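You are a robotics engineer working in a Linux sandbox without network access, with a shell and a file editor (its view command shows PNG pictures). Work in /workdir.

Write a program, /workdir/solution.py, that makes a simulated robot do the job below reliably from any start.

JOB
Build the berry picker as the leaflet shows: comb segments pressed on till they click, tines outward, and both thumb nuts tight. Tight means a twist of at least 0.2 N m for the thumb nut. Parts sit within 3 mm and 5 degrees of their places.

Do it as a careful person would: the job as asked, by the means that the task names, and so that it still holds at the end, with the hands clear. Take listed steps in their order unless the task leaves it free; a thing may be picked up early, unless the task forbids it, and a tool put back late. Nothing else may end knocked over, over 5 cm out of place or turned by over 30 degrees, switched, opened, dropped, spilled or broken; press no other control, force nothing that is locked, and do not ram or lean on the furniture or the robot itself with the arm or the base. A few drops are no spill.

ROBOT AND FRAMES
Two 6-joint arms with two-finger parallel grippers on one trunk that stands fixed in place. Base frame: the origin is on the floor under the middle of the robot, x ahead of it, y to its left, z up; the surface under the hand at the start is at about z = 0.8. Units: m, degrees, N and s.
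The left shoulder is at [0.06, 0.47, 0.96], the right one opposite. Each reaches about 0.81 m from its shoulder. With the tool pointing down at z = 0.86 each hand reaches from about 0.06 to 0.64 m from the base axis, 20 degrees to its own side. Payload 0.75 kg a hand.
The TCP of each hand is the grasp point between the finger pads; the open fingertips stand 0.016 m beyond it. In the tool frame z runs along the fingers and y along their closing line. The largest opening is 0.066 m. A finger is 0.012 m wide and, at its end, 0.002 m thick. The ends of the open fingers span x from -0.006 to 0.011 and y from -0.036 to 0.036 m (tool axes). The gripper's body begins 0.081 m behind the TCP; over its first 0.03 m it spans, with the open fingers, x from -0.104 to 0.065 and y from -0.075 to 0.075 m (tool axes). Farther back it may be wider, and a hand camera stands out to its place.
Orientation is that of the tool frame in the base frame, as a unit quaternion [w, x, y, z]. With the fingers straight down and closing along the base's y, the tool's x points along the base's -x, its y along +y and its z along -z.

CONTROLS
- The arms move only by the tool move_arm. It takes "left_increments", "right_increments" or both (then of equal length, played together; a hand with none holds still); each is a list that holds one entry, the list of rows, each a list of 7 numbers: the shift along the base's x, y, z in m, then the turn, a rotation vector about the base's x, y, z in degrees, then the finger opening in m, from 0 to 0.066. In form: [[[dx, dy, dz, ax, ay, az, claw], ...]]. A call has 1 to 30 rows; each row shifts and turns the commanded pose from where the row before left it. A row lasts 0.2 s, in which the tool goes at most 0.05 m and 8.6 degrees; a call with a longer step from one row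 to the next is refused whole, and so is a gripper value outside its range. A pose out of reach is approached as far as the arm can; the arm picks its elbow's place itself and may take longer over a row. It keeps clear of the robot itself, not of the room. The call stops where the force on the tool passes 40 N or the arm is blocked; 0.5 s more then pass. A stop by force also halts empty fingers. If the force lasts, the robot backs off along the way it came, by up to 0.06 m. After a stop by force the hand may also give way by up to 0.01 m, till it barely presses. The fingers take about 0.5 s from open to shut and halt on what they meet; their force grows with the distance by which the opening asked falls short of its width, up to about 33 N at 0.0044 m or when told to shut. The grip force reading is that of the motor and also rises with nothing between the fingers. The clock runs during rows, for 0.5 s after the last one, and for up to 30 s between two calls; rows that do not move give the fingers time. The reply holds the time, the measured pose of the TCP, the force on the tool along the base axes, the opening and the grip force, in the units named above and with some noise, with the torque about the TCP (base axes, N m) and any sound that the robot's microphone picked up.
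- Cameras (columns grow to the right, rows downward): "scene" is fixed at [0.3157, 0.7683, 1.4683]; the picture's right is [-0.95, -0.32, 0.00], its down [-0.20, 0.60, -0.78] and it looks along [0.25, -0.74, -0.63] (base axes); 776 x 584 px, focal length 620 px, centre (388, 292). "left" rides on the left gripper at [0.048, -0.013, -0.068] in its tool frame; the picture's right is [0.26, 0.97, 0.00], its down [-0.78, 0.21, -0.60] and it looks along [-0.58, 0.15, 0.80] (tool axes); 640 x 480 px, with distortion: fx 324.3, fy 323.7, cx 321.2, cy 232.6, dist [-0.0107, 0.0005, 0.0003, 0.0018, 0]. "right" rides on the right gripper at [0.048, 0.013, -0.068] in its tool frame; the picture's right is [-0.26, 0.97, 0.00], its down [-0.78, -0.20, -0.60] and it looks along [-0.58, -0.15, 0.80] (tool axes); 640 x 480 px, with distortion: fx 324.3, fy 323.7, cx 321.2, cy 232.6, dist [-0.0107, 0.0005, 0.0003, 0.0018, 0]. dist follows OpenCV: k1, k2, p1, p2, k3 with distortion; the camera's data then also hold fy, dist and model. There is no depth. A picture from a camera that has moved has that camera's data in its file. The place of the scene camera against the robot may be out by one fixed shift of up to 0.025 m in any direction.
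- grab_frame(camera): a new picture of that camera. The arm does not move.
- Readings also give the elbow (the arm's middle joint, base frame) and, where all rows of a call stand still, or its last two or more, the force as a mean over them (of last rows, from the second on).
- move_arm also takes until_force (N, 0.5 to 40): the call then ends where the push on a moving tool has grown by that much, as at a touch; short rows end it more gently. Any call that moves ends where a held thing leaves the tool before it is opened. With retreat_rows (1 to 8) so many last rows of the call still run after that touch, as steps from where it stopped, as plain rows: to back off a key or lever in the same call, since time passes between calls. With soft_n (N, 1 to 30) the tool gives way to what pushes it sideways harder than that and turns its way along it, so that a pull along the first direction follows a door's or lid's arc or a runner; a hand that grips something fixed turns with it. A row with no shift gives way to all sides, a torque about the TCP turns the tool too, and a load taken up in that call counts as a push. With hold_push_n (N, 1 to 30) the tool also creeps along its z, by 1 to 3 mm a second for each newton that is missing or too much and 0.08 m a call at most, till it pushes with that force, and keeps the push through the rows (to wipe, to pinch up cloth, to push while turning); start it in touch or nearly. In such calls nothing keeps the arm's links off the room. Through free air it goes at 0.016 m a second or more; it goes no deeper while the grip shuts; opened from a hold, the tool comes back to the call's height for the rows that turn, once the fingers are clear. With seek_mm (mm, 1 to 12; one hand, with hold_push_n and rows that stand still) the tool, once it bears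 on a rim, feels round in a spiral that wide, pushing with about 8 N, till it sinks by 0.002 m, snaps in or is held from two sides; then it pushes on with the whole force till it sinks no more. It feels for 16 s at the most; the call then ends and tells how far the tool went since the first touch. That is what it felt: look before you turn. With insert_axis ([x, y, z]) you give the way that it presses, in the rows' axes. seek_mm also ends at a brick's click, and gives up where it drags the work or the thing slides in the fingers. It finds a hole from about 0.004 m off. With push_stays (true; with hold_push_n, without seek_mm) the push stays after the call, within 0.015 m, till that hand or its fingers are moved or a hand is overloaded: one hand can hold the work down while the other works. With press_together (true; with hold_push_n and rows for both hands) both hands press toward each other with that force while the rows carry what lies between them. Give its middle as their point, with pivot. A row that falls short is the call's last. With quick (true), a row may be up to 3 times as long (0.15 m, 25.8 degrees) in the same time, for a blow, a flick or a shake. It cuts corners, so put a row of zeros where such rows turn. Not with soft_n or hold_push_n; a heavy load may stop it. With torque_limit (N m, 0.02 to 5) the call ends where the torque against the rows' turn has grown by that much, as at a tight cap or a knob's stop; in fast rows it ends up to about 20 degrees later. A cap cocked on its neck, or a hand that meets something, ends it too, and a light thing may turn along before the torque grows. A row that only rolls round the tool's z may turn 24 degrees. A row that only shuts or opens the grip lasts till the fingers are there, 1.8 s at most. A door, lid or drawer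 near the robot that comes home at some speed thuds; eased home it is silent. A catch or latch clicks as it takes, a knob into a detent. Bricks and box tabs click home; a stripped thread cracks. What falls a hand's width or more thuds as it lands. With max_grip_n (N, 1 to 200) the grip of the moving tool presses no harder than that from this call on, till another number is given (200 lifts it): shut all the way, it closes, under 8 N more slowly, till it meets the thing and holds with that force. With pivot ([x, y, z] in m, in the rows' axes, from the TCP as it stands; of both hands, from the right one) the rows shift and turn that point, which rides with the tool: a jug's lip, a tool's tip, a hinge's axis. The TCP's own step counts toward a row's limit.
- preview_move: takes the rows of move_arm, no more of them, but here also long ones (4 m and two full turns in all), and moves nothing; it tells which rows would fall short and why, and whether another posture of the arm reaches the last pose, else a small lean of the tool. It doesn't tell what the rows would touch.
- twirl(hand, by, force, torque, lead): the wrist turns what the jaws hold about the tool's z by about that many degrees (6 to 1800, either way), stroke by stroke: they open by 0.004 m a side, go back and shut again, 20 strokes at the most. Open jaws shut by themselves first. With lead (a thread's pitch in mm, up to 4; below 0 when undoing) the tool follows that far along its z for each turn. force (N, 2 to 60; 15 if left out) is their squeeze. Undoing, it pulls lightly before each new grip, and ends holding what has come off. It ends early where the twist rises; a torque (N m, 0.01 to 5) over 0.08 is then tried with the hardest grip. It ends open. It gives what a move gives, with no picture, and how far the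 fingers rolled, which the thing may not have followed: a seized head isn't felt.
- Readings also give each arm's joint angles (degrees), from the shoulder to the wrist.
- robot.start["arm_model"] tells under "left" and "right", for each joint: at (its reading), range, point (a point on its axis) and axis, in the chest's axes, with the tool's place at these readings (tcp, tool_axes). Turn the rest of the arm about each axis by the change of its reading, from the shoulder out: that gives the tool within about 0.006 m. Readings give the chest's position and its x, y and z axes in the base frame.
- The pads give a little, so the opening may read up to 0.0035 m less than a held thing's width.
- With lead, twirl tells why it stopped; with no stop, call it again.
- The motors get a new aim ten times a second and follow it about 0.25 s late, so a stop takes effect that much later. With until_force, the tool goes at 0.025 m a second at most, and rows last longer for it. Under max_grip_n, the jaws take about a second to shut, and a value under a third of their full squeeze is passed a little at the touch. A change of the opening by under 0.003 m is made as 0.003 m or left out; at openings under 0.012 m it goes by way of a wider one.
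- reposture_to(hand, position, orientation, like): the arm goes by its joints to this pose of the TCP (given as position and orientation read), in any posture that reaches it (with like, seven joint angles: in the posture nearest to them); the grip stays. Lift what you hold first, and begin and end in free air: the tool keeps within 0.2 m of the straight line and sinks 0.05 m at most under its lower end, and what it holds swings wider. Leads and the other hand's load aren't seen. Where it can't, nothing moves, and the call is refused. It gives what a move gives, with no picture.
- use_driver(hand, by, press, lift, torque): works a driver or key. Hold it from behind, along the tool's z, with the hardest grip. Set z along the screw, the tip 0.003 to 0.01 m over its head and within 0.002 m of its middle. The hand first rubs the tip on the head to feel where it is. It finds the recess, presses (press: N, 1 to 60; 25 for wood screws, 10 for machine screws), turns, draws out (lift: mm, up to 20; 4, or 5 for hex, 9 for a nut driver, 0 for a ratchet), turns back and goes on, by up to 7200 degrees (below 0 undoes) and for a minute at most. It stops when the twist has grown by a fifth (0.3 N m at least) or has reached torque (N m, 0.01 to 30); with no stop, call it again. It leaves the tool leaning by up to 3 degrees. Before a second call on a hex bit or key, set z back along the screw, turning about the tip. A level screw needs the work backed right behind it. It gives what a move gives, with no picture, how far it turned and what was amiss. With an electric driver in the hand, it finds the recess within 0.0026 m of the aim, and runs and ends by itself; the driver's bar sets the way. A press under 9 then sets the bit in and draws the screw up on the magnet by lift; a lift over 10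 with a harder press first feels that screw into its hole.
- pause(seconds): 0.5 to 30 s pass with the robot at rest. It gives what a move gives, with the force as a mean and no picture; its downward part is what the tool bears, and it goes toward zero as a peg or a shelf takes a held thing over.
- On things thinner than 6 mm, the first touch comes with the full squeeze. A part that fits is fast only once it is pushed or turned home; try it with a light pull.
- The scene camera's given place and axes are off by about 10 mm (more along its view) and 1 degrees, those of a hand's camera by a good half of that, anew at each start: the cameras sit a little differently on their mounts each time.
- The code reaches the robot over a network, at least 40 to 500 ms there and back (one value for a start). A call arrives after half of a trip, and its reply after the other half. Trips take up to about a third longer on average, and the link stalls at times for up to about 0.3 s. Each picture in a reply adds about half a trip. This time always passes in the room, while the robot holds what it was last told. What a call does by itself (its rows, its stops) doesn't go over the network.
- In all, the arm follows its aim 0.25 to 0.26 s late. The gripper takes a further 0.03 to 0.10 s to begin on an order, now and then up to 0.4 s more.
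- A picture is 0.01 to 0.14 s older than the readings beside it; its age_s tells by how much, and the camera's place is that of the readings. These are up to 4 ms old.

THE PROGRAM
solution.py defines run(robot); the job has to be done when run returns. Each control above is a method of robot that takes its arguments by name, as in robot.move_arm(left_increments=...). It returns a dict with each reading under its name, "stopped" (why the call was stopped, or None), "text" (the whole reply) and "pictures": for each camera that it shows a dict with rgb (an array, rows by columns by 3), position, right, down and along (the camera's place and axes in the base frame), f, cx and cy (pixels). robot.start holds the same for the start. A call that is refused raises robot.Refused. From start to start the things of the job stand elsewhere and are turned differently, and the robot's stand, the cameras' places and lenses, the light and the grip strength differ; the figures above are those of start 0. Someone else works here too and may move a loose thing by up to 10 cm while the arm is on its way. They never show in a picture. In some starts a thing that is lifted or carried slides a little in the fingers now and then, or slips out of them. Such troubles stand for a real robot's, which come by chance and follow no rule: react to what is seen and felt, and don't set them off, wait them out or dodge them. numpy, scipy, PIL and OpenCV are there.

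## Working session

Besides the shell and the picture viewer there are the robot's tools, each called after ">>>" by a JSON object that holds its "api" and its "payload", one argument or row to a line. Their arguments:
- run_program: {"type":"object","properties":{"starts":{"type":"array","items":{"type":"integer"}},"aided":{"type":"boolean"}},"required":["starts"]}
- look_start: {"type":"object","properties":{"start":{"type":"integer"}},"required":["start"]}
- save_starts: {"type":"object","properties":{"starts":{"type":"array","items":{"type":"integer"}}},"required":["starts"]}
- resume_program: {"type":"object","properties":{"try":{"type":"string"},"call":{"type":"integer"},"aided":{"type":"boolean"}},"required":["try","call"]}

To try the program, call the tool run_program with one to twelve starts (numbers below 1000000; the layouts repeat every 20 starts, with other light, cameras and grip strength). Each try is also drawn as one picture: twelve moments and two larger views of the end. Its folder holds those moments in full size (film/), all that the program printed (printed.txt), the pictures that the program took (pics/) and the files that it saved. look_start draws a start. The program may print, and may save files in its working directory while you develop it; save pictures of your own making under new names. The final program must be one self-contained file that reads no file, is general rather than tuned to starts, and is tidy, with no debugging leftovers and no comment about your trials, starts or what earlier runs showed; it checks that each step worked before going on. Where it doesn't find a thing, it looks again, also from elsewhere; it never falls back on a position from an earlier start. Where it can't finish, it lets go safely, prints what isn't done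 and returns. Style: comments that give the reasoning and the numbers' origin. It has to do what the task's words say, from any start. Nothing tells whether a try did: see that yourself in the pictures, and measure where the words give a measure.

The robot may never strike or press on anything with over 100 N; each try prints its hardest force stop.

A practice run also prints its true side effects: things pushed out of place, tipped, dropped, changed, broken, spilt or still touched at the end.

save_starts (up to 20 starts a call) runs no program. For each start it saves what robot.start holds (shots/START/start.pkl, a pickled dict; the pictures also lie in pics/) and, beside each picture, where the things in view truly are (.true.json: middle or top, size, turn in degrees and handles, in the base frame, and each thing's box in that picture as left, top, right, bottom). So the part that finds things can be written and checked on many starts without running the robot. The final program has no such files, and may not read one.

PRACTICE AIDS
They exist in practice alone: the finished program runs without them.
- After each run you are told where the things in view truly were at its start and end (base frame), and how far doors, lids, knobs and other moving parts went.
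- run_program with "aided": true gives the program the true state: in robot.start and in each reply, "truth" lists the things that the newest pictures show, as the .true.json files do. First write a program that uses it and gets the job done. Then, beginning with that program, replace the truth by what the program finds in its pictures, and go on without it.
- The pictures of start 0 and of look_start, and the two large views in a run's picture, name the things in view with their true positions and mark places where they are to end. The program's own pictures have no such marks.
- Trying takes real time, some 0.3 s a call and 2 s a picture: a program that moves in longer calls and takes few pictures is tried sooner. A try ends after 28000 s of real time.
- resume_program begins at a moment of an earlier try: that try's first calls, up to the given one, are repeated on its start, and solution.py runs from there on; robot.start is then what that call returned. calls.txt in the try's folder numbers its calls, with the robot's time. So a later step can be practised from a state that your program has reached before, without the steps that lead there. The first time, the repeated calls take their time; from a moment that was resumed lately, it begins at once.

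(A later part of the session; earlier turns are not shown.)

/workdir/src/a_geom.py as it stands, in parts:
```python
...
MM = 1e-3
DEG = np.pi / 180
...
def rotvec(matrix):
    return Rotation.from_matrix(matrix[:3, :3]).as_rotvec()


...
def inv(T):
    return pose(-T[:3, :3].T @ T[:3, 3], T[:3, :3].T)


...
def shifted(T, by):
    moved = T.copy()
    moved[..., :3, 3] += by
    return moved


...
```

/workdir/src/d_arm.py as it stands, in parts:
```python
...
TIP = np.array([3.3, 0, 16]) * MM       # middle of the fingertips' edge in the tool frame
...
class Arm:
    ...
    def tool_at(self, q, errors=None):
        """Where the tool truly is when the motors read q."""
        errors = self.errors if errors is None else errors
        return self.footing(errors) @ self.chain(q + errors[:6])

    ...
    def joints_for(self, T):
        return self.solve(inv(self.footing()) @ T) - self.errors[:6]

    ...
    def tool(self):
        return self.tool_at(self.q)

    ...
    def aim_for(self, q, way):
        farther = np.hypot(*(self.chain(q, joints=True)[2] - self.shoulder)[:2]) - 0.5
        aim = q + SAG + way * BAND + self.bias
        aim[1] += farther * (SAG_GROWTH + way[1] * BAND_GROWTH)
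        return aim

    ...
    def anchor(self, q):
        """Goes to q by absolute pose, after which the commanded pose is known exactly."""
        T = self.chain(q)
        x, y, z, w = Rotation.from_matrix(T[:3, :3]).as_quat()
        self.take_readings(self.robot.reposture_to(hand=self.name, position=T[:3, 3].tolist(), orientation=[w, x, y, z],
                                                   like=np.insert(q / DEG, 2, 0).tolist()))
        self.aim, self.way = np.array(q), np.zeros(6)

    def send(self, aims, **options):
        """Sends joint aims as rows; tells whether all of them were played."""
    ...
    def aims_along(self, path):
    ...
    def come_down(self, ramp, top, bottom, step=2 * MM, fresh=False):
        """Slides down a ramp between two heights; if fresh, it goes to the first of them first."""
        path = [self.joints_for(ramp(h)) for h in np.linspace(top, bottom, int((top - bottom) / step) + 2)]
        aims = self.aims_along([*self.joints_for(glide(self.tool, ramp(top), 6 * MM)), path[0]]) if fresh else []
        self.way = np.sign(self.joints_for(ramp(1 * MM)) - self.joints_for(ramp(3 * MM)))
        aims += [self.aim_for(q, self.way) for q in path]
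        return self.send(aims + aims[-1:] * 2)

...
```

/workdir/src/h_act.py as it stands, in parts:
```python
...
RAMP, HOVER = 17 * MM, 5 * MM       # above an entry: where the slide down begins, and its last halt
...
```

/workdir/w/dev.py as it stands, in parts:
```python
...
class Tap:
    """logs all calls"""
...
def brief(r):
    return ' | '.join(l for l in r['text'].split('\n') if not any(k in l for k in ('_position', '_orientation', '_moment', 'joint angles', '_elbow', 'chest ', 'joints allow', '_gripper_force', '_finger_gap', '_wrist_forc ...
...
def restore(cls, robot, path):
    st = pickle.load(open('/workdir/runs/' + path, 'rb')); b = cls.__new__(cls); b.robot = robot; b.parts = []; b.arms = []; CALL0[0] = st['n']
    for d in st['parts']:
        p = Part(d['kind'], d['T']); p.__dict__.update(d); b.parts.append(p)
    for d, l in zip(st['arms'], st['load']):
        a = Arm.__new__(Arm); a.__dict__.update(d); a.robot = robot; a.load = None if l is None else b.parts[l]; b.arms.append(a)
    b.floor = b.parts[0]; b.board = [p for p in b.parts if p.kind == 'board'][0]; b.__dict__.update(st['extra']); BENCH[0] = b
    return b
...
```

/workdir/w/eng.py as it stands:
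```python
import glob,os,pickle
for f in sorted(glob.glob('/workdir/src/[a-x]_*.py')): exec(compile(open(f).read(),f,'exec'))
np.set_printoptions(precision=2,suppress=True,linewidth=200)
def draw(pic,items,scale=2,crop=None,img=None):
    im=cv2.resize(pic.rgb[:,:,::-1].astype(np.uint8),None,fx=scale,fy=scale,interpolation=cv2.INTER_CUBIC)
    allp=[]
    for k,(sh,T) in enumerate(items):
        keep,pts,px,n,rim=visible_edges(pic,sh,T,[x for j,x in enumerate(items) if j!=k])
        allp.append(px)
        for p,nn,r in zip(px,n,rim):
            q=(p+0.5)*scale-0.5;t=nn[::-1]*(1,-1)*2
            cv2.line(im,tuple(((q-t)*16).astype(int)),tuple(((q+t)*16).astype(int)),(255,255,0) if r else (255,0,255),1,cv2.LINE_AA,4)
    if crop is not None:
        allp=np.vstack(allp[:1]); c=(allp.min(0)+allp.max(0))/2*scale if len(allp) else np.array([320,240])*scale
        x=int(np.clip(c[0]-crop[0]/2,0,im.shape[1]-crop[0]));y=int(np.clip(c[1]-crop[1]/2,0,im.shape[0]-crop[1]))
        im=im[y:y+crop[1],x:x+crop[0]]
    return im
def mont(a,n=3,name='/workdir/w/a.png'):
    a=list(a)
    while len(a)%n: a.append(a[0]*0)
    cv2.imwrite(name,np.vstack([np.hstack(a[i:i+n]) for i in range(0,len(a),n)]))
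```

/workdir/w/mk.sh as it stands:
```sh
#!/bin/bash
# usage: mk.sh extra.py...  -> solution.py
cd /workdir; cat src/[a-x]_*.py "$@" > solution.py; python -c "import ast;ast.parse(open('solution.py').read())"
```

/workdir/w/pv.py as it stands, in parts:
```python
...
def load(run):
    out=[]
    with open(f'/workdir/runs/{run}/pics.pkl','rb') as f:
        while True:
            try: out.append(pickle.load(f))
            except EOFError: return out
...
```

```bash
cd /workdir/w; cat > t27.py <<'E'
from pv import *
D=load('011_start7')
for i in list(range(48,75,2)):
    d=D[i]; print(i,d['call'],d['arm'],(d['q']/DEG).round(2),(d['tool'][:3,3]/MM).round(1))
st=pickle.load(open('/workdir/runs/011_start7/ck_135.pkl','rb'))
for a in st['arms']: print(a['name'],a['bias']/DEG,a['aim']/DEG,a['q']/DEG); print(a['reply']['text'][:1500])
E
python t27.py
```

```text
48 135 left [ 56.55  41.98  59.17  -2.98  77.61 142.11] [-57.5  20.3  73.7]
50 140 left [  32.65   12.77  114.8    -4.86   52.68 -126.77] [-52.2 282.7  44.6]
52 148 left [ 57.52  47.57  51.87  -3.07  79.99 143.05] [-56.3   2.1  57.7]
54 152 left [ 57.67  48.12  52.37  -3.41  78.63 143.38] [-55.7   0.5  49.7]
56 157 left [ 57.75  48.08  52.53  -3.61  78.87 143.52] [-56.5   1.7  49.3]
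58 162 left [ 57.81  48.13  52.11  -3.35  78.95 143.37] [-57.   -0.3  51. ]
60 167 left [ 57.77  48.02  51.91  -3.54  78.97 143.51] [-55.5  -0.6  53.2]
62 171 left [ 57.81  48.06  51.72  -3.4   79.05 143.64] [-56.   -1.5  53.7]
64 176 left [ 57.94  48.01  51.79  -3.58  78.99 143.43] [-56.6  -1.8  53.9]
66 181 left [ 57.81  48.23  51.05  -3.4   79.51 143.57] [-55.4  -2.3  55.5]
68 185 left [ 57.8   48.3   50.89  -3.29  79.48 143.64] [-55.3  -3.1  55.7]
70 190 left [ 57.87  48.02  50.93  -3.37  79.67 143.45] [-55.9  -3.   58.1]
72 195 left [ 58.05  48.97  49.3   -3.46  80.6  143.82] [-55.9  -5.6  57.3]
74 199 left [ 57.95  48.78  50.    -3.5   80.14 143.44] [-55.5  -4.1  55.5]
left [-0.76  0.61  0.43  0.12 -0.68 -0.57] [ 55.73  40.45  58.4   -2.96  77.01 141.65] [ 56.56  41.97  59.15  -3.06  77.63 142.15]
time_s: 264.1
left_position: [0.3683, 0.0219, 0.8855]
left_orientation: [0.024, -0.675, 0.737, -0.015]
left_wrist_force: [1.4, -2.4, -4.4]
left_moment: [0.07, -0.08, 0.08]
left_finger_gap: 0.0315
left_gripper_force: 0.1
left_joint angles: [56.6, 42.0, 0.0, 59.2, -3.0, 77.5, 142.1]
left_elbow: [0.195, 0.266, 1.143]
right_position: [0.22, -0.3287, 1.1194]
right_orientation: [-0.003, -0.001, 1.0, 0.001]
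right_wrist_force: [2.1, 4.7, 3.2]
right_moment: [0.1, -0.07, -0.11]
right_finger_gap: 0.066
right_gripper_force: 0.1
right_joint angles: [41.1, -26.2, 0.0, 103.9, 0.4, 102.5, 41.0]
right_elbow: [-0.0001, -0.5222, 1.255]
left joints allow a turn about the tool's z of: [310.0, -30.0]
chest position: [-0.0002, 0.0001, 0.9599]
chest axes: [[1.0, 0.0, 0.0], [0.0, 1.0, 0.0], [0.0, 0.0, 1.0]]
right [0. 0. 0. 0. 0. 0.] [ 40.87 -27.2  103.88   0.16 102.59  40.87] [ 41.04 -26.27 103.99   0.41 102.39  41.02]
time_s: 62.4
left_position: [0.2196, 0.3289, 1.1204]
left_orientation: [0.003, -0.001, 1.0, -0.002]
left_wrist_force: [1.7, -5.3, 4.5]
left_mean force: [2.55, -4.69, 3.93]
left_moment: [-0.04, -0.1, 0.14]
left_finger_gap: 0.066
left_gripper_force: 0.2
left_joint angles: [41.5, -26.6, 0.0, 104.1, -0.1, 102.2, 41.5]
left_elbow: [-0.0009, 0.5238, 1.2549]
right_position: [0.2201, -0.3285, 1.1195]
right_orientation: [-0.003, -0.001, 1.0, 0.002]
right_wrist_force: [3.3, 5.2, 4.1]
right_mean force: [2.82, 4.5, 3.98]
right_moment: [0.08, -0.09, -0.12]
right_finger_gap: 0.066
right_gripper_force: 0.0
right_joint angles: [41.1, -26.2, 0.0, 103.9, 0.4, 102.5, 41.0]
right_elbow: [0.001, -0.522, 1.2551]
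right joints allow a turn about the tool's z of: [130.0, -210.0]
chest position: [-0.0002, 0.0001, 0.9599]
chest axes: [[1.0, 0.0, 0.0], [0.0, 1.0, 0.0], [0.0, 0.0, 1.0]]
```

```bash
cd /workdir; cat > w/r5.py <<'E'

@quiet
def run(robot):
    robot = Tap(robot); b = restore(Builder, robot, '011_start7/ck_135.pkl'); arm = b.arms[0]
    T = arm.tool_at(np.array([57.67, 48.12, 52.37, -3.41, 78.63, 143.38]) * DEG); T = shifted(T, Z * 30 * MM)
    ramp = arm.ramp(T, TIP + Z * 10 * MM, (0, -.25))
    def loops(n, deep):
        for k in range(n):
            arm.come_down(ramp, RAMP, HOVER, fresh=True)
            print(k, (arm.tool[:3, 3] - ramp(HOVER)[:3, 3]) / MM, rotvec(arm.tool @ inv(ramp(HOVER))) / DEG, (arm.q - arm.joints_for(ramp(HOVER))) / DEG, arm.reply['left_wrist_force'], brief(arm.reply))
            if deep: arm.come_down(ramp, HOVER, -8 * MM, step=1 * MM)
    print(arm.bias / DEG)
    loops(15, False); print('deep'); loops(12, True)
    print('anchor'); arm.anchor(arm.aim_for(arm.joints_for(ramp(RAMP)), np.zeros(6))); print(brief(arm.reply))
    loops(4, False); arm.bias[:] = 0; print('no bias'); loops(25, False)
    print('anchor'); arm.anchor(arm.aim_for(arm.joints_for(ramp(RAMP)), np.zeros(6))); print(brief(arm.reply))
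    loops(4, False)
E
w/mk.sh w/dev.py w/r5.py
```

```text
(no output)
```

>>> {"api": "resume_program", "payload": {
  "try": "011_start7",
  "call": 135,
  "aided": true
}}

```text
start 7: the program ran to its end; ended at 522 s after 74 calls; force stops 0; side effects: none; picture: runs/012_start7/film.png
truly, at the start (base frame, m): clamp bar middle [0.444, -0.353, 0.822], turned -104.0 degrees; picker side middle [0.505, 0.285, 0.852], turned -90.0 degrees; picker side middle [0.505, 0.225, 0.852], turned -90.0 degrees; picker back middle [0.555, -0.245, 0.852], turned -90.0 degrees; berry gate middle [0.505, -0.245, 0.847], turned -90.0 degrees; handle plate middle [0.336, -0.295, 0.84], turned 88.0 degrees; comb segment middle [0.38, 0.375, 0.824], turned -113.0 degrees; comb segment middle [0.302, 0.319, 0.824], turned 87.0 degrees; comb segment middle [0.393, 0.252, 0.824], turned 21.0 degrees; comb segment middle [0.477, 0.137, 0.824], turned 48.0 degrees; comb segment middle [0.289, 0.205, 0.824], turned -78.0 degrees; comb segment middle [0.31, 0.114, 0.824], turned -146.0 degrees; thumb nut middle [0.337, -0.187, 0.823], turned 14.0 degrees; thumb nut middle [0.258, 0.012, 0.823], turned -90.0 degrees; picker floor middle [0.425, 0.005, 0.862], turned -90.0 degrees; picker work board middle [0.445, 0.005, 0.807], turned -90.0 degrees
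truly, at the end (base frame, m): clamp bar middle [0.444, -0.353, 0.822], turned -104.0 degrees; picker side middle [0.505, 0.285, 0.852], turned -90.0 degrees; picker back middle [0.555, -0.245, 0.852], turned -90.0 degrees; berry gate middle [0.505, -0.245, 0.847], turned -90.0 degrees; handle plate middle [0.336, -0.295, 0.84], turned 88.0 degrees; comb segment middle [0.38, 0.375, 0.824], turned -113.0 degrees; comb segment middle [0.331, 0.02, 0.834], turned -91.0 degrees; comb segment middle [0.393, 0.252, 0.824], turned 21.0 degrees; comb segment middle [0.332, 0.056, 0.834], turned -92.0 degrees; comb segment middle [0.331, 0.038, 0.834], turned -92.0 degrees; comb segment middle [0.31, 0.114, 0.824], turned -146.0 degrees; thumb nut middle [0.337, -0.187, 0.823], turned 14.0 degrees; thumb nut middle [0.258, 0.012, 0.823], turned -91.0 degrees; picker floor middle [0.423, 0.008, 0.862], turned -92.0 degrees; picker work board middle [0.445, 0.005, 0.807], turned -90.0 degrees; side wall block middle [0.515, 0.255, 0.824], turned 0.0 degrees
1 [ 0.41 -1.04  0.66] [-0.19 -0.2  -0.23] [ 0.05  0.04 -0.19 -0.07 -0.11 -0.18] [10.5, -18.7, 0.3] time_s: 515.3
2 [ 0.1  -0.94  0.17] [-0.02 -0.04 -0.24] [ 0.05  0.22 -0.44 -0.02  0.18 -0.19] [11.7, -18.9, 0.8] time_s: 518.6
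3 [ 0.3  -1.22  0.73] [ 0.07 -0.28  0.16] [ 0.14  0.26 -0.62 -0.27  0.27  0.32] [10.7, -17.8, 0.9] time_s: 522.0
```

```bash
cd /workdir; cut -c1-150 runs/012_start7/log.txt
```

```text
[-0.76  0.61  0.43  0.12 -0.68 -0.57]
0 [ 0.5  -0.23 -0.78] [ 0.06 -0.29 -0.06] [ 0.07  0.05  0.05 -0.28 -0.21  0.03] [9.3, -17.2, -0.3] time_s: 268.4
1 [ 0.91 -1.13 -0.57] [-0.19 -0.36 -0.22] [ 0.06  0.08 -0.03 -0.2  -0.4  -0.14] [10.5, -18.5, 0.3] time_s: 271.8
2 [ 0.5  -1.14 -1.44] [ 0.15 -0.05 -0.08] [ 0.06  0.54 -0.73 -0.12  0.29 -0.01] [11.0, -18.4, 0.6] time_s: 275.3
3 [ 0.81 -1.44 -1.85] [-0.02 -0.21 -0.23] [ 0.07  0.42 -0.44 -0.16 -0.12 -0.15] [11.4, -18.4, -0.9] time_s: 278.7
4 [ 1.31 -0.75 -1.85] [ 0.05 -0.13 -0.39] [-0.02  0.44 -0.46 -0.14 -0.   -0.41] [4.7, -9.4, -1.6] time_s: 282.1
5 [ 1.4  -1.55 -2.14] [ 0.14 -0.05 -0.09] [ 0.    0.82 -1.12 -0.12  0.4  -0.08] [10.9, -18.6, 0.3] time_s: 285.6
6 [ 1.81 -2.33 -2.57] [ 0.06 -0.29 -0.08] [ 0.07  0.89 -1.17 -0.27  0.18  0.01] [10.7, -19.7, 0.6] time_s: 289.1
7 [ 2.93 -3.64  2.76] [-0.44 -0.27 -0.12] [-0.05  0.86 -2.14  0.01  0.76 -0.19] [7.4, -13.6, 1.1] time_s: 292.5
8 [ 1.92 -2.93 -0.25] [-0.27 -0.28 -0.25] [ 0.03  0.7  -1.27 -0.09  0.18 -0.22] [8.8, -15.3, -0.4] time_s: 295.8
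9 [ 2.62 -3.23  0.74] [-0.35 -0.35  0.22] [-0.01  0.78 -1.59 -0.11  0.34  0.22] [7.7, -14.6, 1.0] time_s: 299.2
10 [ 3.74 -3.35  2.37] [-0.6  -0.27 -0.03] [-0.17  0.78 -1.91  0.1   0.48 -0.22] [7.4, -11.8, 1.1] time_s: 302.5
11 [ 3.43 -4.52  4.43] [-0.52 -0.51 -0.14] [ 0.01  0.94 -2.6  -0.15  0.94 -0.14] [5.5, -9.0, 1.4] time_s: 305.8
12 [ 4.54 -5.03  7.05] [-0.85 -0.5   0.16] [-0.12  0.93 -3.09  0.04  1.17  0.02] [3.8, -7.5, 2.1] time_s: 309.1
13 [ 3.53 -4.82  3.03] [-0.44 -0.43  0.02] [ 0.01  1.21 -2.84 -0.13  1.03  0.02] [6.0, -11.6, 2.0] time_s: 312.3
14 [ 4.84 -5.33  6.14] [-0.69 -0.51 -0.17] [-0.1   1.24 -3.49 -0.05  1.39 -0.29] [3.7, -5.6, 1.9] time_s: 315.6
deep
0 [ 4.84 -5.35  3.99] [-0.69 -0.18 -0.08] [-0.2   1.5  -3.57  0.22  1.39 -0.31] [2.4, -6.0, 1.4] time_s: 318.8
1 [ 4.63 -5.24  2.37] [-0.36 -0.19  0.08] [-0.12  1.78 -3.8   0.03  1.62 -0.06] [6.8, -12.0, 1.5] time_s: 326.5
2 [ 5.14 -5.46  1.2 ] [-0.36 -0.03 -0.01] [-0.2   2.06 -4.11  0.17  1.72 -0.24] [7.3, -12.8, 0.9] time_s: 334.2
3 [ 4.22 -6.44 -2.21] [ 0.06  0.04 -0.17] [-0.01  2.71 -4.68  0.01  2.04 -0.21] [8.9, -15.6, 0.1] time_s: 342.1
4 [ 3.91 -6.34 -3.52] [0.31 0.12 0.15] [ 0.03  2.97 -4.91 -0.07  2.28  0.15] [10.0, -16.5, 0.6] time_s: 350.0
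5 [ 4.21 -6.44 -4.51] [ 0.39  0.19 -0.02] [ 0.01  3.21 -5.18 -0.04  2.41 -0.04] [10.6, -19.1, -0.1] time_s: 357.9
6 [ 3.51 -6.03 -6.84] [ 0.39  0.03 -0.14] [ 0.09  2.88 -4.11 -0.18  1.58 -0.06] [6.7, -13.2, -1.3] time_s: 366.0
7 [ 4.81 -6.63 -3.94] [ 0.39  0.03 -0.03] [ 0.01  3.26 -5.39 -0.18  2.47 -0.04] [9.6, -16.6, 0.8] time_s: 373.9
8 [ 3.7  -7.12 -7.14] [ 0.64  0.11 -0.17] [ 0.16  3.56 -5.35 -0.25  2.38 -0.04] [10.9, -20.6, 0.6] time_s: 382.0
9 [ 3.7  -7.21 -7.96] [ 0.72  0.03 -0.01] [ 0.2   3.64 -5.34 -0.36  2.33  0.18] [10.3, -20.4, -0.2] time_s: 390.1
10 [ 4.4  -7.42 -8.75] [ 0.8   0.1  -0.18] [ 0.15  3.99 -5.86 -0.34  2.59 -0.05] [12.0, -19.9, -0.1] time_s: 398.3
11 [ 4.21 -7.92 -8.34] [0.64 0.11 0.07] [ 0.16  3.94 -5.84 -0.25  2.5   0.2 ] [10.6, -20.0, 0.4] time_s: 406.4
anchor
time_s: 411.3
0 [ 5.83  3.16 -8.01] [ 0.04  0.18 -0.02] [-0.72  0.53  0.54  0.13 -0.95 -0.74] [10.4, -17.8, -0.5] time_s: 414.7
1 [ 6.13  2.06 -6.21] [0.04 0.18 0.11] [-0.69  0.82 -0.35  0.13 -0.34 -0.58] [7.9, -13.6, -0.4] time_s: 418.4
2 [ 6.93  2.55 -8.01] [0.04 0.18 0.13] [-0.79  0.88 -0.11  0.13 -0.64 -0.66] [8.3, -14.7, -1.6] time_s: 422.1
3 [ 7.03  1.56 -3.72] [-0.05  0.11  0.09] [-0.73  0.92 -1.01  0.12  0.1  -0.66] [8.4, -13.4, 1.8] time_s: 425.7
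no bias
0 [ 0.61 -2.14  0.37] [-0.1  -0.12 -0.09] [ 0.08  0.51 -1.02 -0.05  0.36 -0.01] [7.8, -13.3, -1.2] time_s: 429.3
1 [ 1.11 -2.73  0.35] [-0.02 -0.2  -0.1 ] [ 0.11  0.78 -1.53 -0.16  0.63  0.01] [10.3, -17.9, 1.1] time_s: 432.6
2 [ 0.71 -2.23 -0.75] [-0.02 -0.2  -0.08] [ 0.12  0.6  -0.98 -0.16  0.26  0.04] [10.0, -18.2, 0.7] time_s: 435.8
3 [ 1.11 -2.83 -0.23] [-0.1  -0.12 -0.26] [ 0.08  0.79 -1.44 -0.04  0.5  -0.19] [10.6, -17.7, 0.2] time_s: 439.3
4 [ 0.41 -2.53 -0.72] [-0.01 -0.04 -0.09] [ 0.11  0.74 -1.24 -0.03  0.47  0.01] [9.6, -18.2, -0.9] time_s: 442.8
5 [ 1.01 -2.92  1.35] [-0.02 -0.2  -0.28] [ 0.13  0.79 -1.74 -0.16  0.82 -0.15] [7.1, -11.5, -0.1] time_s: 446.2
6 [ 0.91 -2.94 -1.21] [-0.18 -0.04 -0.09] [ 0.06  0.79 -1.25  0.07  0.29 -0.04] [10.4, -17.6, -1.0] time_s: 449.4
7 [ 1.02 -3.52  2.75] [-0.27 -0.27 -0.28] [ 0.14  0.65 -1.74 -0.09  0.72 -0.15] [7.9, -14.6, 0.5] time_s: 452.9
8 [ 1.42 -4.03  4.39] [-0.43 -0.11 -0.3 ] [ 0.05  0.78 -2.3   0.14  1.1  -0.28] [7.2, -12.0, 1.6] time_s: 456.1
9 [ 1.22 -3.25  3.33] [-0.35  0.13 -0.3 ] [-0.03  0.78 -2.09  0.3   1.09 -0.36] [4.2, -8.8, 0.2] time_s: 459.4
10 [ 0.91 -2.66  3.04] [-0.26  0.21 -0.05] [-0.05  0.7  -1.89  0.32  1.09 -0.13] [-3.5, 3.8, -2.1] time_s: 462.6
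11 [ 1.12 -3.91  2.24] [-0.35 -0.35 -0.11] [ 0.16  0.67 -1.67 -0.11  0.53  0.05] [6.7, -10.7, 0.4] time_s: 465.9
12 [ 1.53 -3.64  2.38] [-0.51 -0.19 -0.27] [ 0.03  0.59 -1.57  0.12  0.43 -0.26] [7.0, -13.2, 1.2] time_s: 469.1
13 [ 0.92 -2.57  1.86] [-0.34  0.29 -0.28] [-0.09  0.66 -1.6   0.43  0.8  -0.41] [-2.2, 2.9, -1.7] time_s: 472.4
14 [ 1.73 -3.75  2.82] [-0.67 -0.02 -0.03] [-0.07  0.61 -1.68  0.35  0.49 -0.13] [6.0, -9.0, 1.0] time_s: 475.6
15 [ 1.52 -3.83  3.07] [-0.35 -0.19 -0.13] [ 0.07  0.8  -2.08  0.03  0.89 -0.07] [6.5, -11.7, 1.5] time_s: 478.9
16 [ 1.92 -4.13  2.36] [-0.43 -0.27 -0.28] [ 0.06  0.83 -2.    0.01  0.66 -0.23] [6.3, -11.9, 2.1] time_s: 482.1
17 [ 1.93 -4.43  5.08] [-0.6  -0.27 -0.46] [ 0.04  0.7  -2.28  0.1   0.92 -0.44] [2.6, -5.4, 0.3] time_s: 485.4
18 [ 2.13 -4.34  3.9 ] [-0.68 -0.19 -0.45] [-0.02  0.71 -2.06  0.22  0.68 -0.5 ] [5.5, -10.4, 2.0] time_s: 488.6
19 [ 2.23 -4.54  4.5 ] [-0.68 -0.19 -0.46] [-0.02  0.77 -2.3   0.22  0.85 -0.5 ] [4.7, -8.6, 1.3] time_s: 491.9
20 [ 1.93 -4.54  4.1 ] [-0.68 -0.19 -0.45] [ 0.01  0.72 -2.14  0.22  0.73 -0.47] [5.4, -9.3, 2.5] time_s: 495.1
21 [ 3.34 -5.05  6.11] [-0.85 -0.18 -0.32] [-0.12  0.93 -2.91  0.31  1.16 -0.47] [3.7, -7.8, 2.5] time_s: 498.4
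22 [ 3.14 -5.33  5.89] [-0.77 -0.26 -0.32] [-0.04  1.01 -3.01  0.2   1.21 -0.39] [4.1, -7.6, 2.2] time_s: 501.6
23 [ 3.14 -5.05  5.72] [-0.77 -0.1  -0.32] [-0.11  1.03 -3.03  0.33  1.29 -0.47] [3.9, -7.6, 2.4] time_s: 504.9
24 [ 3.04 -4.93  3.27] [-0.69 -0.35 -0.45] [-0.02  0.94 -2.38  0.08  0.67 -0.49] [5.2, -9.4, 1.8] time_s: 508.1
anchor
time_s: 509.0
0 [-0.4  -1.22  1.64] [-0.1  -0.28 -0.08] [ 0.17 -0.04 -0.24 -0.18  0.04  0.1 ] [11.2, -18.0, 0.5] time_s: 512.1
1 [ 0.41 -1.04  0.66] [-0.19 -0.2  -0.23] [ 0.05  0.04 -0.19 -0.07 -0.11 -0.18] [10.5, -18.7, 0.3] time_s: 515.3
2 [ 0.1  -0.94  0.17] [-0.02 -0.04 -0.24] [ 0.05  0.22 -0.44 -0.02  0.18 -0.19] [11.7, -18.9, 0.8] time_s: 518.6
3 [ 0.3  -1.22  0.73] [ 0.07 -0.28  0.16] [ 0.14  0.26 -0.62 -0.27  0.27  0.32] [10.7, -17.8, 0.9] time_s: 522.0
```

```bash
cd /workdir
cat > w/r5.py <<'E'

@quiet
def run(robot):
    robot = Tap(robot); b = restore(Builder, robot, '011_start7/ck_135.pkl'); arm = b.arms[0]; arm.bias[:] = 0
    T = arm.tool_at(np.array([57.67, 48.12, 52.37, -3.41, 78.63, 143.38]) * DEG); T = shifted(T, Z * 30 * MM)
    ramp = arm.ramp(T, TIP + Z * 10 * MM, (0, -.25))
    way = np.sign(arm.joints_for(ramp(1 * MM)) - arm.joints_for(ramp(3 * MM))); print(way, (arm.joints_for(ramp(1 * MM)) - arm.joints_for(ramp(11 * MM))) / DEG)
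    def show(k, G): print(k, (arm.tool[:3, 3] - G[:3, 3]) / MM, rotvec(arm.tool @ inv(G)) / DEG, (arm.q - arm.joints_for(G)) / DEG, arm.reply['left_wrist_force'], brief(arm.reply))
    def to(G, w): arm.anchor(arm.aim_for(arm.joints_for(G), w))
    print('A: anchors only')
    for k in range(8):
        to(ramp(RAMP), -way); to(ramp(HOVER), way); show(k, ramp(HOVER))
        if k < 3: arm.send([arm.aim] * 3); show('   rest', ramp(HOVER))
    print('B: anchor, rows')
    for k in range(8):
        to(ramp(RAMP), -way); arm.come_down(ramp, RAMP, HOVER); show(k, ramp(HOVER))
    print('C: anchor, anchor, rows')
    for k in range(8):
        to(ramp(RAMP), -way); to(ramp(HOVER), way); arm.come_down(ramp, HOVER, 0, step=1 * MM); show(k, ramp(0))
    print('D: anchored steps')
    to(ramp(RAMP), -way)
    for h in range(12, -1, -2): to(ramp(h * MM), way); show(h, ramp(h * MM))
    print('E: same anchor again')
    for k in range(4): to(ramp(0), way); show(k, ramp(0))
    print('F: trims')
    for d in [(1, 0), (2, 0), (3, 0), (3, 1), (3, 2), (2, 2), (1, 2), (1, 1), (1, 0), (0, 0)]:
        G = shifted(ramp(0), np.r_[d, 0] * MM); q = arm.joints_for(G); aims = arm.aims_along([q]); w = arm.way; arm.anchor(aims[0]); arm.way = w; show(d, G)
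E
w/mk.sh w/dev.py w/r5.py
```

```text
(no output)
```

>>> {"api": "resume_program", "payload": {
  "try": "011_start7",
  "call": 135,
  "aided": true
}}

```text
start 7: the program ran to its end; ended at 365 s after 81 calls; force stops 0; side effects: none; picture: runs/013_start7/film.png
truly, at the start (base frame, m): clamp bar middle [0.444, -0.353, 0.822], turned -104.0 degrees; picker side middle [0.505, 0.285, 0.852], turned -90.0 degrees; picker side middle [0.505, 0.225, 0.852], turned -90.0 degrees; picker back middle [0.555, -0.245, 0.852], turned -90.0 degrees; berry gate middle [0.505, -0.245, 0.847], turned -90.0 degrees; handle plate middle [0.336, -0.295, 0.84], turned 88.0 degrees; comb segment middle [0.38, 0.375, 0.824], turned -113.0 degrees; comb segment middle [0.302, 0.319, 0.824], turned 87.0 degrees; comb segment middle [0.393, 0.252, 0.824], turned 21.0 degrees; comb segment middle [0.477, 0.137, 0.824], turned 48.0 degrees; comb segment middle [0.289, 0.205, 0.824], turned -78.0 degrees; comb segment middle [0.31, 0.114, 0.824], turned -146.0 degrees; thumb nut middle [0.337, -0.187, 0.823], turned 14.0 degrees; thumb nut middle [0.258, 0.012, 0.823], turned -90.0 degrees; picker floor middle [0.425, 0.005, 0.862], turned -90.0 degrees; picker work board middle [0.445, 0.005, 0.807], turned -90.0 degrees
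truly, at the end (base frame, m): clamp bar middle [0.444, -0.353, 0.822], turned -104.0 degrees; picker side middle [0.505, 0.285, 0.852], turned -90.0 degrees; picker side middle [0.505, 0.225, 0.852], turned -90.0 degrees; picker back middle [0.555, -0.245, 0.852], turned -90.0 degrees; berry gate middle [0.505, -0.245, 0.847], turned -90.0 degrees; handle plate middle [0.336, -0.295, 0.84], turned 88.0 degrees; comb segment middle [0.38, 0.375, 0.824], turned -113.0 degrees; comb segment middle [0.331, 0.02, 0.834], turned -91.0 degrees; comb segment middle [0.393, 0.252, 0.824], turned 21.0 degrees; comb segment middle [0.332, 0.056, 0.834], turned -92.0 degrees; comb segment middle [0.331, 0.038, 0.834], turned -92.0 degrees; comb segment middle [0.31, 0.114, 0.824], turned -146.0 degrees; thumb nut middle [0.337, -0.187, 0.823], turned 14.0 degrees; thumb nut middle [0.258, 0.012, 0.823], turned -91.0 degrees; picker floor middle [0.423, 0.008, 0.862], turned -92.0 degrees; picker work board middle [0.445, 0.005, 0.807], turned -90.0 degrees
(1, 1) [-0.43  1.06 -0.89] [ 0.26 -0.13  0.01] [ 0.07 -0.15  0.46 -0.25 -0.15  0.1 ] [-9.6, 15.5, -0.5] time_s: 363.6
(1, 0) [-0.23  1.66 -0.5 ] [ 0.18 -0.2   0.17] [ 0.02 -0.4   0.85 -0.27 -0.4   0.22] [-9.1, 16.0, -1.6] time_s: 364.4
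(0, 0) [ 0.26  0.26 -1.16] [0.51 0.12 0.05] [ 0.03  0.55 -0.8  -0.18  0.75  0.09] [-9.6, 15.2, -1.5] time_s: 365.3
```

```bash
cd /workdir; cut -c1-150 runs/013_start7/log.txt
```

```text
[-1. -1.  1.  1. -1. -1.] [-0.44 -0.44  2.73  0.74 -2.3  -0.46]
A: anchors only
0 [ 0.1  -0.93  1.85] [ 0.06 -0.12 -0.26] [ 0.09  0.2  -0.73 -0.14  0.51 -0.16] [10.7, -17.4, -0.1] time_s: 266.4
   rest [ 0.2  -0.84  1.55] [ 0.06 -0.13 -0.25] [ 0.08  0.2  -0.67 -0.14  0.45 -0.17] [10.8, -18.4, -0.5] time_s: 267.6
1 [ 0.01 -0.73  0.74] [-0.1  -0.28 -0.23] [ 0.1  -0.09  0.03 -0.18 -0.18 -0.11] [9.9, -18.5, -0.4] time_s: 269.5
   rest [ 0.11 -0.64  0.86] [-0.19 -0.2  -0.23] [ 0.05 -0.13  0.07 -0.07 -0.21 -0.17] [11.0, -18.7, -1.4] time_s: 270.7
2 [-0.3  -1.44  1.48] [-0.01 -0.04 -0.09] [ 0.11  0.26 -0.77 -0.03  0.48  0.01] [11.2, -18.4, -0.5] time_s: 272.6
   rest [ 0.01 -1.06  1.51] [-0.26  0.05  0.  ] [-0.01  0.04 -0.35  0.18  0.13 -0.02] [10.6, -18.6, 0.6] time_s: 273.8
3 [-0.1  -0.44  0.65] [ 0.06 -0.12 -0.08] [ 0.08  0.07 -0.25 -0.14  0.17  0.01] [11.1, -19.4, -0.5] time_s: 275.6
4 [-0.09 -0.73  0.54] [-0.1  -0.28 -0.06] [ 0.11 -0.1   0.08 -0.19 -0.22  0.07] [9.4, -18.6, -0.1] time_s: 277.5
5 [ 0.3  -0.76  0.5 ] [-0.02  0.12 -0.01] [-0.02  0.3  -0.66  0.11  0.41 -0.04] [10.8, -19.2, 0.2] time_s: 279.3
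6 [ 0.3  -0.54  0.15] [ 0.07 -0.12  0.08] [ 0.05  0.18 -0.37 -0.14  0.18  0.15] [9.4, -18.8, -0.9] time_s: 281.2
7 [-0.2  -0.94  0.47] [-0.01 -0.04  0.08] [ 0.08  0.17 -0.42 -0.03  0.21  0.16] [11.1, -18.3, -0.2] time_s: 283.0
B: anchor, rows
0 [-0.8  -0.73  2.96] [-0.18 -0.2  -0.08] [ 0.13 -0.3  -0.01 -0.07  0.05  0.06] [5.3, -8.5, -0.7] time_s: 286.6
1 [-0.5  -0.64  0.97] [-0.02 -0.04 -0.24] [ 0.09  0.02 -0.22 -0.03  0.16 -0.15] [10.2, -18.1, 0.1] time_s: 290.2
2 [-0.5  -0.74  1.58] [0.07 0.04 0.07] [ 0.09  0.17 -0.62 -0.    0.53  0.15] [9.6, -17.8, -0.1] time_s: 293.8
3 [-0.4  -0.34  0.65] [ 0.07 -0.12 -0.07] [ 0.1  -0.01 -0.11 -0.14  0.11  0.04] [10.5, -18.9, -0.4] time_s: 297.4
4 [-0.1  -1.71  2.12] [-0.01 -0.36  0.16] [ 0.21  0.17 -0.72 -0.3   0.35  0.38] [9.8, -17.5, 1.1] time_s: 300.9
5 [-1.1  -0.52  1.45] [-0.01 -0.2  -0.07] [ 0.18 -0.22  0.13 -0.16 -0.03  0.13] [9.5, -17.6, 0.4] time_s: 304.5
6 [-0.3  -1.62  1.45] [-0.02 -0.2  -0.25] [ 0.17  0.21 -0.67 -0.16  0.33 -0.07] [10.2, -17.4, -0.4] time_s: 308.1
7 [ 0.11 -0.95  0.78] [-0.26 -0.12  0.09] [ 0.03 -0.06 -0.04  0.04 -0.18  0.12] [11.3, -19.0, 0.1] time_s: 311.7
C: anchor, anchor, rows
0 [-0.62 -0.62  1.74] [-0.06 -0.11 -0.02] [ 0.11 -0.11 -0.13 -0.06  0.13  0.09] [6.4, -11.0, -1.4] time_s: 316.0
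1 [-1.13 -0.72  0.75] [ 0.03 -0.03 -0.18] [ 0.15 -0.02 -0.11 -0.04  0.13 -0.03] [10.6, -18.4, -0.4] time_s: 320.4
2 [-1.44 -0.79  0.48] [ 0.19 -0.36 -0.17] [ 0.31 -0.09  0.07 -0.41 -0.02  0.18] [10.2, -17.4, 0.0] time_s: 324.7
3 [-0.52 -0.62  1.12] [-0.22 -0.27 -0.16] [ 0.12 -0.32  0.38 -0.11 -0.4  -0.03] [11.4, -17.4, 0.6] time_s: 329.0
4 [-0.82 -0.72  1.44] [-0.05 -0.11 -0.02] [ 0.13 -0.11 -0.08 -0.07  0.08  0.12] [9.1, -17.9, -0.9] time_s: 333.3
5 [-1.02 -0.72  0.84] [-0.06 -0.11 -0.17] [ 0.15 -0.13  0.08 -0.06 -0.06 -0.02] [10.2, -19.3, 0.3] time_s: 337.6
6 [-0.32 -1.72  2.55] [-0.22 -0.11 -0.04] [ 0.11  0.06 -0.6   0.03  0.3   0.07] [7.0, -12.8, -0.8] time_s: 342.0
7 [ 0.38 -1.41  3.41] [-0.14 -0.35  0.05] [ 0.12  0.   -0.65 -0.22  0.34  0.19] [8.8, -16.2, 0.5] time_s: 346.3
D: anchored steps
12 [-0.61 -1.29  0.35] [-0.05 -0.17 -0.15] [ 0.16  0.09 -0.23 -0.11  0.01  0.01] [10.5, -18.2, 0.6] time_s: 348.1
10 [-0.77 -1.04  1.37] [-0.06 -0.21 -0.13] [ 0.18 -0.06 -0.15 -0.15  0.05  0.05] [7.9, -13.3, -1.9] time_s: 349.0
8 [-0.02 -0.9   2.41] [-0.14 -0.17 -0.12] [ 0.08 -0.05 -0.37 -0.07  0.21 -0.04] [10.0, -16.3, 0.2] time_s: 349.8
6 [-0.87 -0.54  1.02] [-0.06 -0.3  -0.07] [ 0.19 -0.26  0.29 -0.22 -0.24  0.13] [10.1, -18.1, 0.1] time_s: 350.7
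4 [-0.21 -1.12  2.99] [-0.38 -0.17 -0.07] [ 0.06 -0.27 -0.06  0.06 -0.09 -0.01] [8.8, -14.3, 0.8] time_s: 351.5
2 [-0.57 -0.96  1.3 ] [-0.22 -0.22 -0.03] [ 0.13 -0.21  0.15 -0.07 -0.24  0.1 ] [10.2, -17.5, 0.5] time_s: 352.4
0 [-0.82 -1.5   1.71] [-0.14 -0.35 -0.01] [ 0.23 -0.12 -0.09 -0.22 -0.09  0.24] [9.5, -18.0, -0.1] time_s: 353.3
E: same anchor again
0 [-0.82 -1.5   1.71] [-0.14 -0.35 -0.01] [ 0.23 -0.12 -0.09 -0.22 -0.09  0.24] [10.5, -17.3, 0.4] time_s: 354.1
1 [-0.82 -1.5   1.71] [-0.14 -0.35 -0.01] [ 0.23 -0.12 -0.09 -0.22 -0.09  0.24] [10.4, -17.0, 0.0] time_s: 354.9
2 [-0.82 -1.5   1.71] [-0.14 -0.35 -0.01] [ 0.23 -0.12 -0.09 -0.22 -0.09  0.24] [10.3, -17.8, 0.3] time_s: 355.8
3 [-0.82 -1.5   1.71] [-0.14 -0.35 -0.01] [ 0.23 -0.12 -0.09 -0.22 -0.09  0.24] [9.9, -17.8, -0.1] time_s: 356.6
F: trims
(1, 0) [-1.22 -0.15  0.48] [ 0.02  0.13 -0.19] [ 0.08 -0.09  0.07  0.09  0.1  -0.12] [-8.0, 9.2, 0.5] time_s: 357.5
(2, 0) [-0.72  0.14  0.36] [-0.07  0.04 -0.19] [ 0.03 -0.2   0.31  0.07 -0.14 -0.16] [-7.8, 11.8, -0.6] time_s: 358.4
(3, 0) [-0.12  0.35 -0.7 ] [ 0.17 -0.21 -0.19] [ 0.08 -0.06  0.25 -0.27 -0.16 -0.08] [-8.6, 12.9, -1.4] time_s: 359.2
(3, 1) [-0.11 -1.06  0.53] [-0.07 -0.12 -0.03] [ 0.09  0.11 -0.3  -0.06  0.07  0.06] [10.4, -17.9, -0.3] time_s: 360.1
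(3, 2) [-0.8  -1.06  1.64] [-0.32 -0.19 -0.01] [ 0.13 -0.31  0.26  0.01 -0.33  0.12] [9.9, -18.2, -0.3] time_s: 361.0
(2, 2) [-0.42  0.32  0.96] [-0.07  0.04 -0.  ] [-0.01 -0.22  0.22  0.07 -0.04 -0.02] [-0.1, -0.6, 3.6] time_s: 361.8
(1, 2) [0.79 0.62 0.16] [-0.07  0.04  0.  ] [-0.13 -0.07  0.1   0.07 -0.07 -0.13] [0.9, -0.3, 3.5] time_s: 362.7
(1, 1) [-0.43  1.06 -0.89] [ 0.26 -0.13  0.01] [ 0.07 -0.15  0.46 -0.25 -0.15  0.1 ] [-9.6, 15.5, -0.5] time_s: 363.6
(1, 0) [-0.23  1.66 -0.5 ] [ 0.18 -0.2   0.17] [ 0.02 -0.4   0.85 -0.27 -0.4   0.22] [-9.1, 16.0, -1.6] time_s: 364.4
(0, 0) [ 0.26  0.26 -1.16] [0.51 0.12 0.05] [ 0.03  0.55 -0.8  -0.18  0.75  0.09] [-9.6, 15.2, -1.5] time_s: 365.3
```

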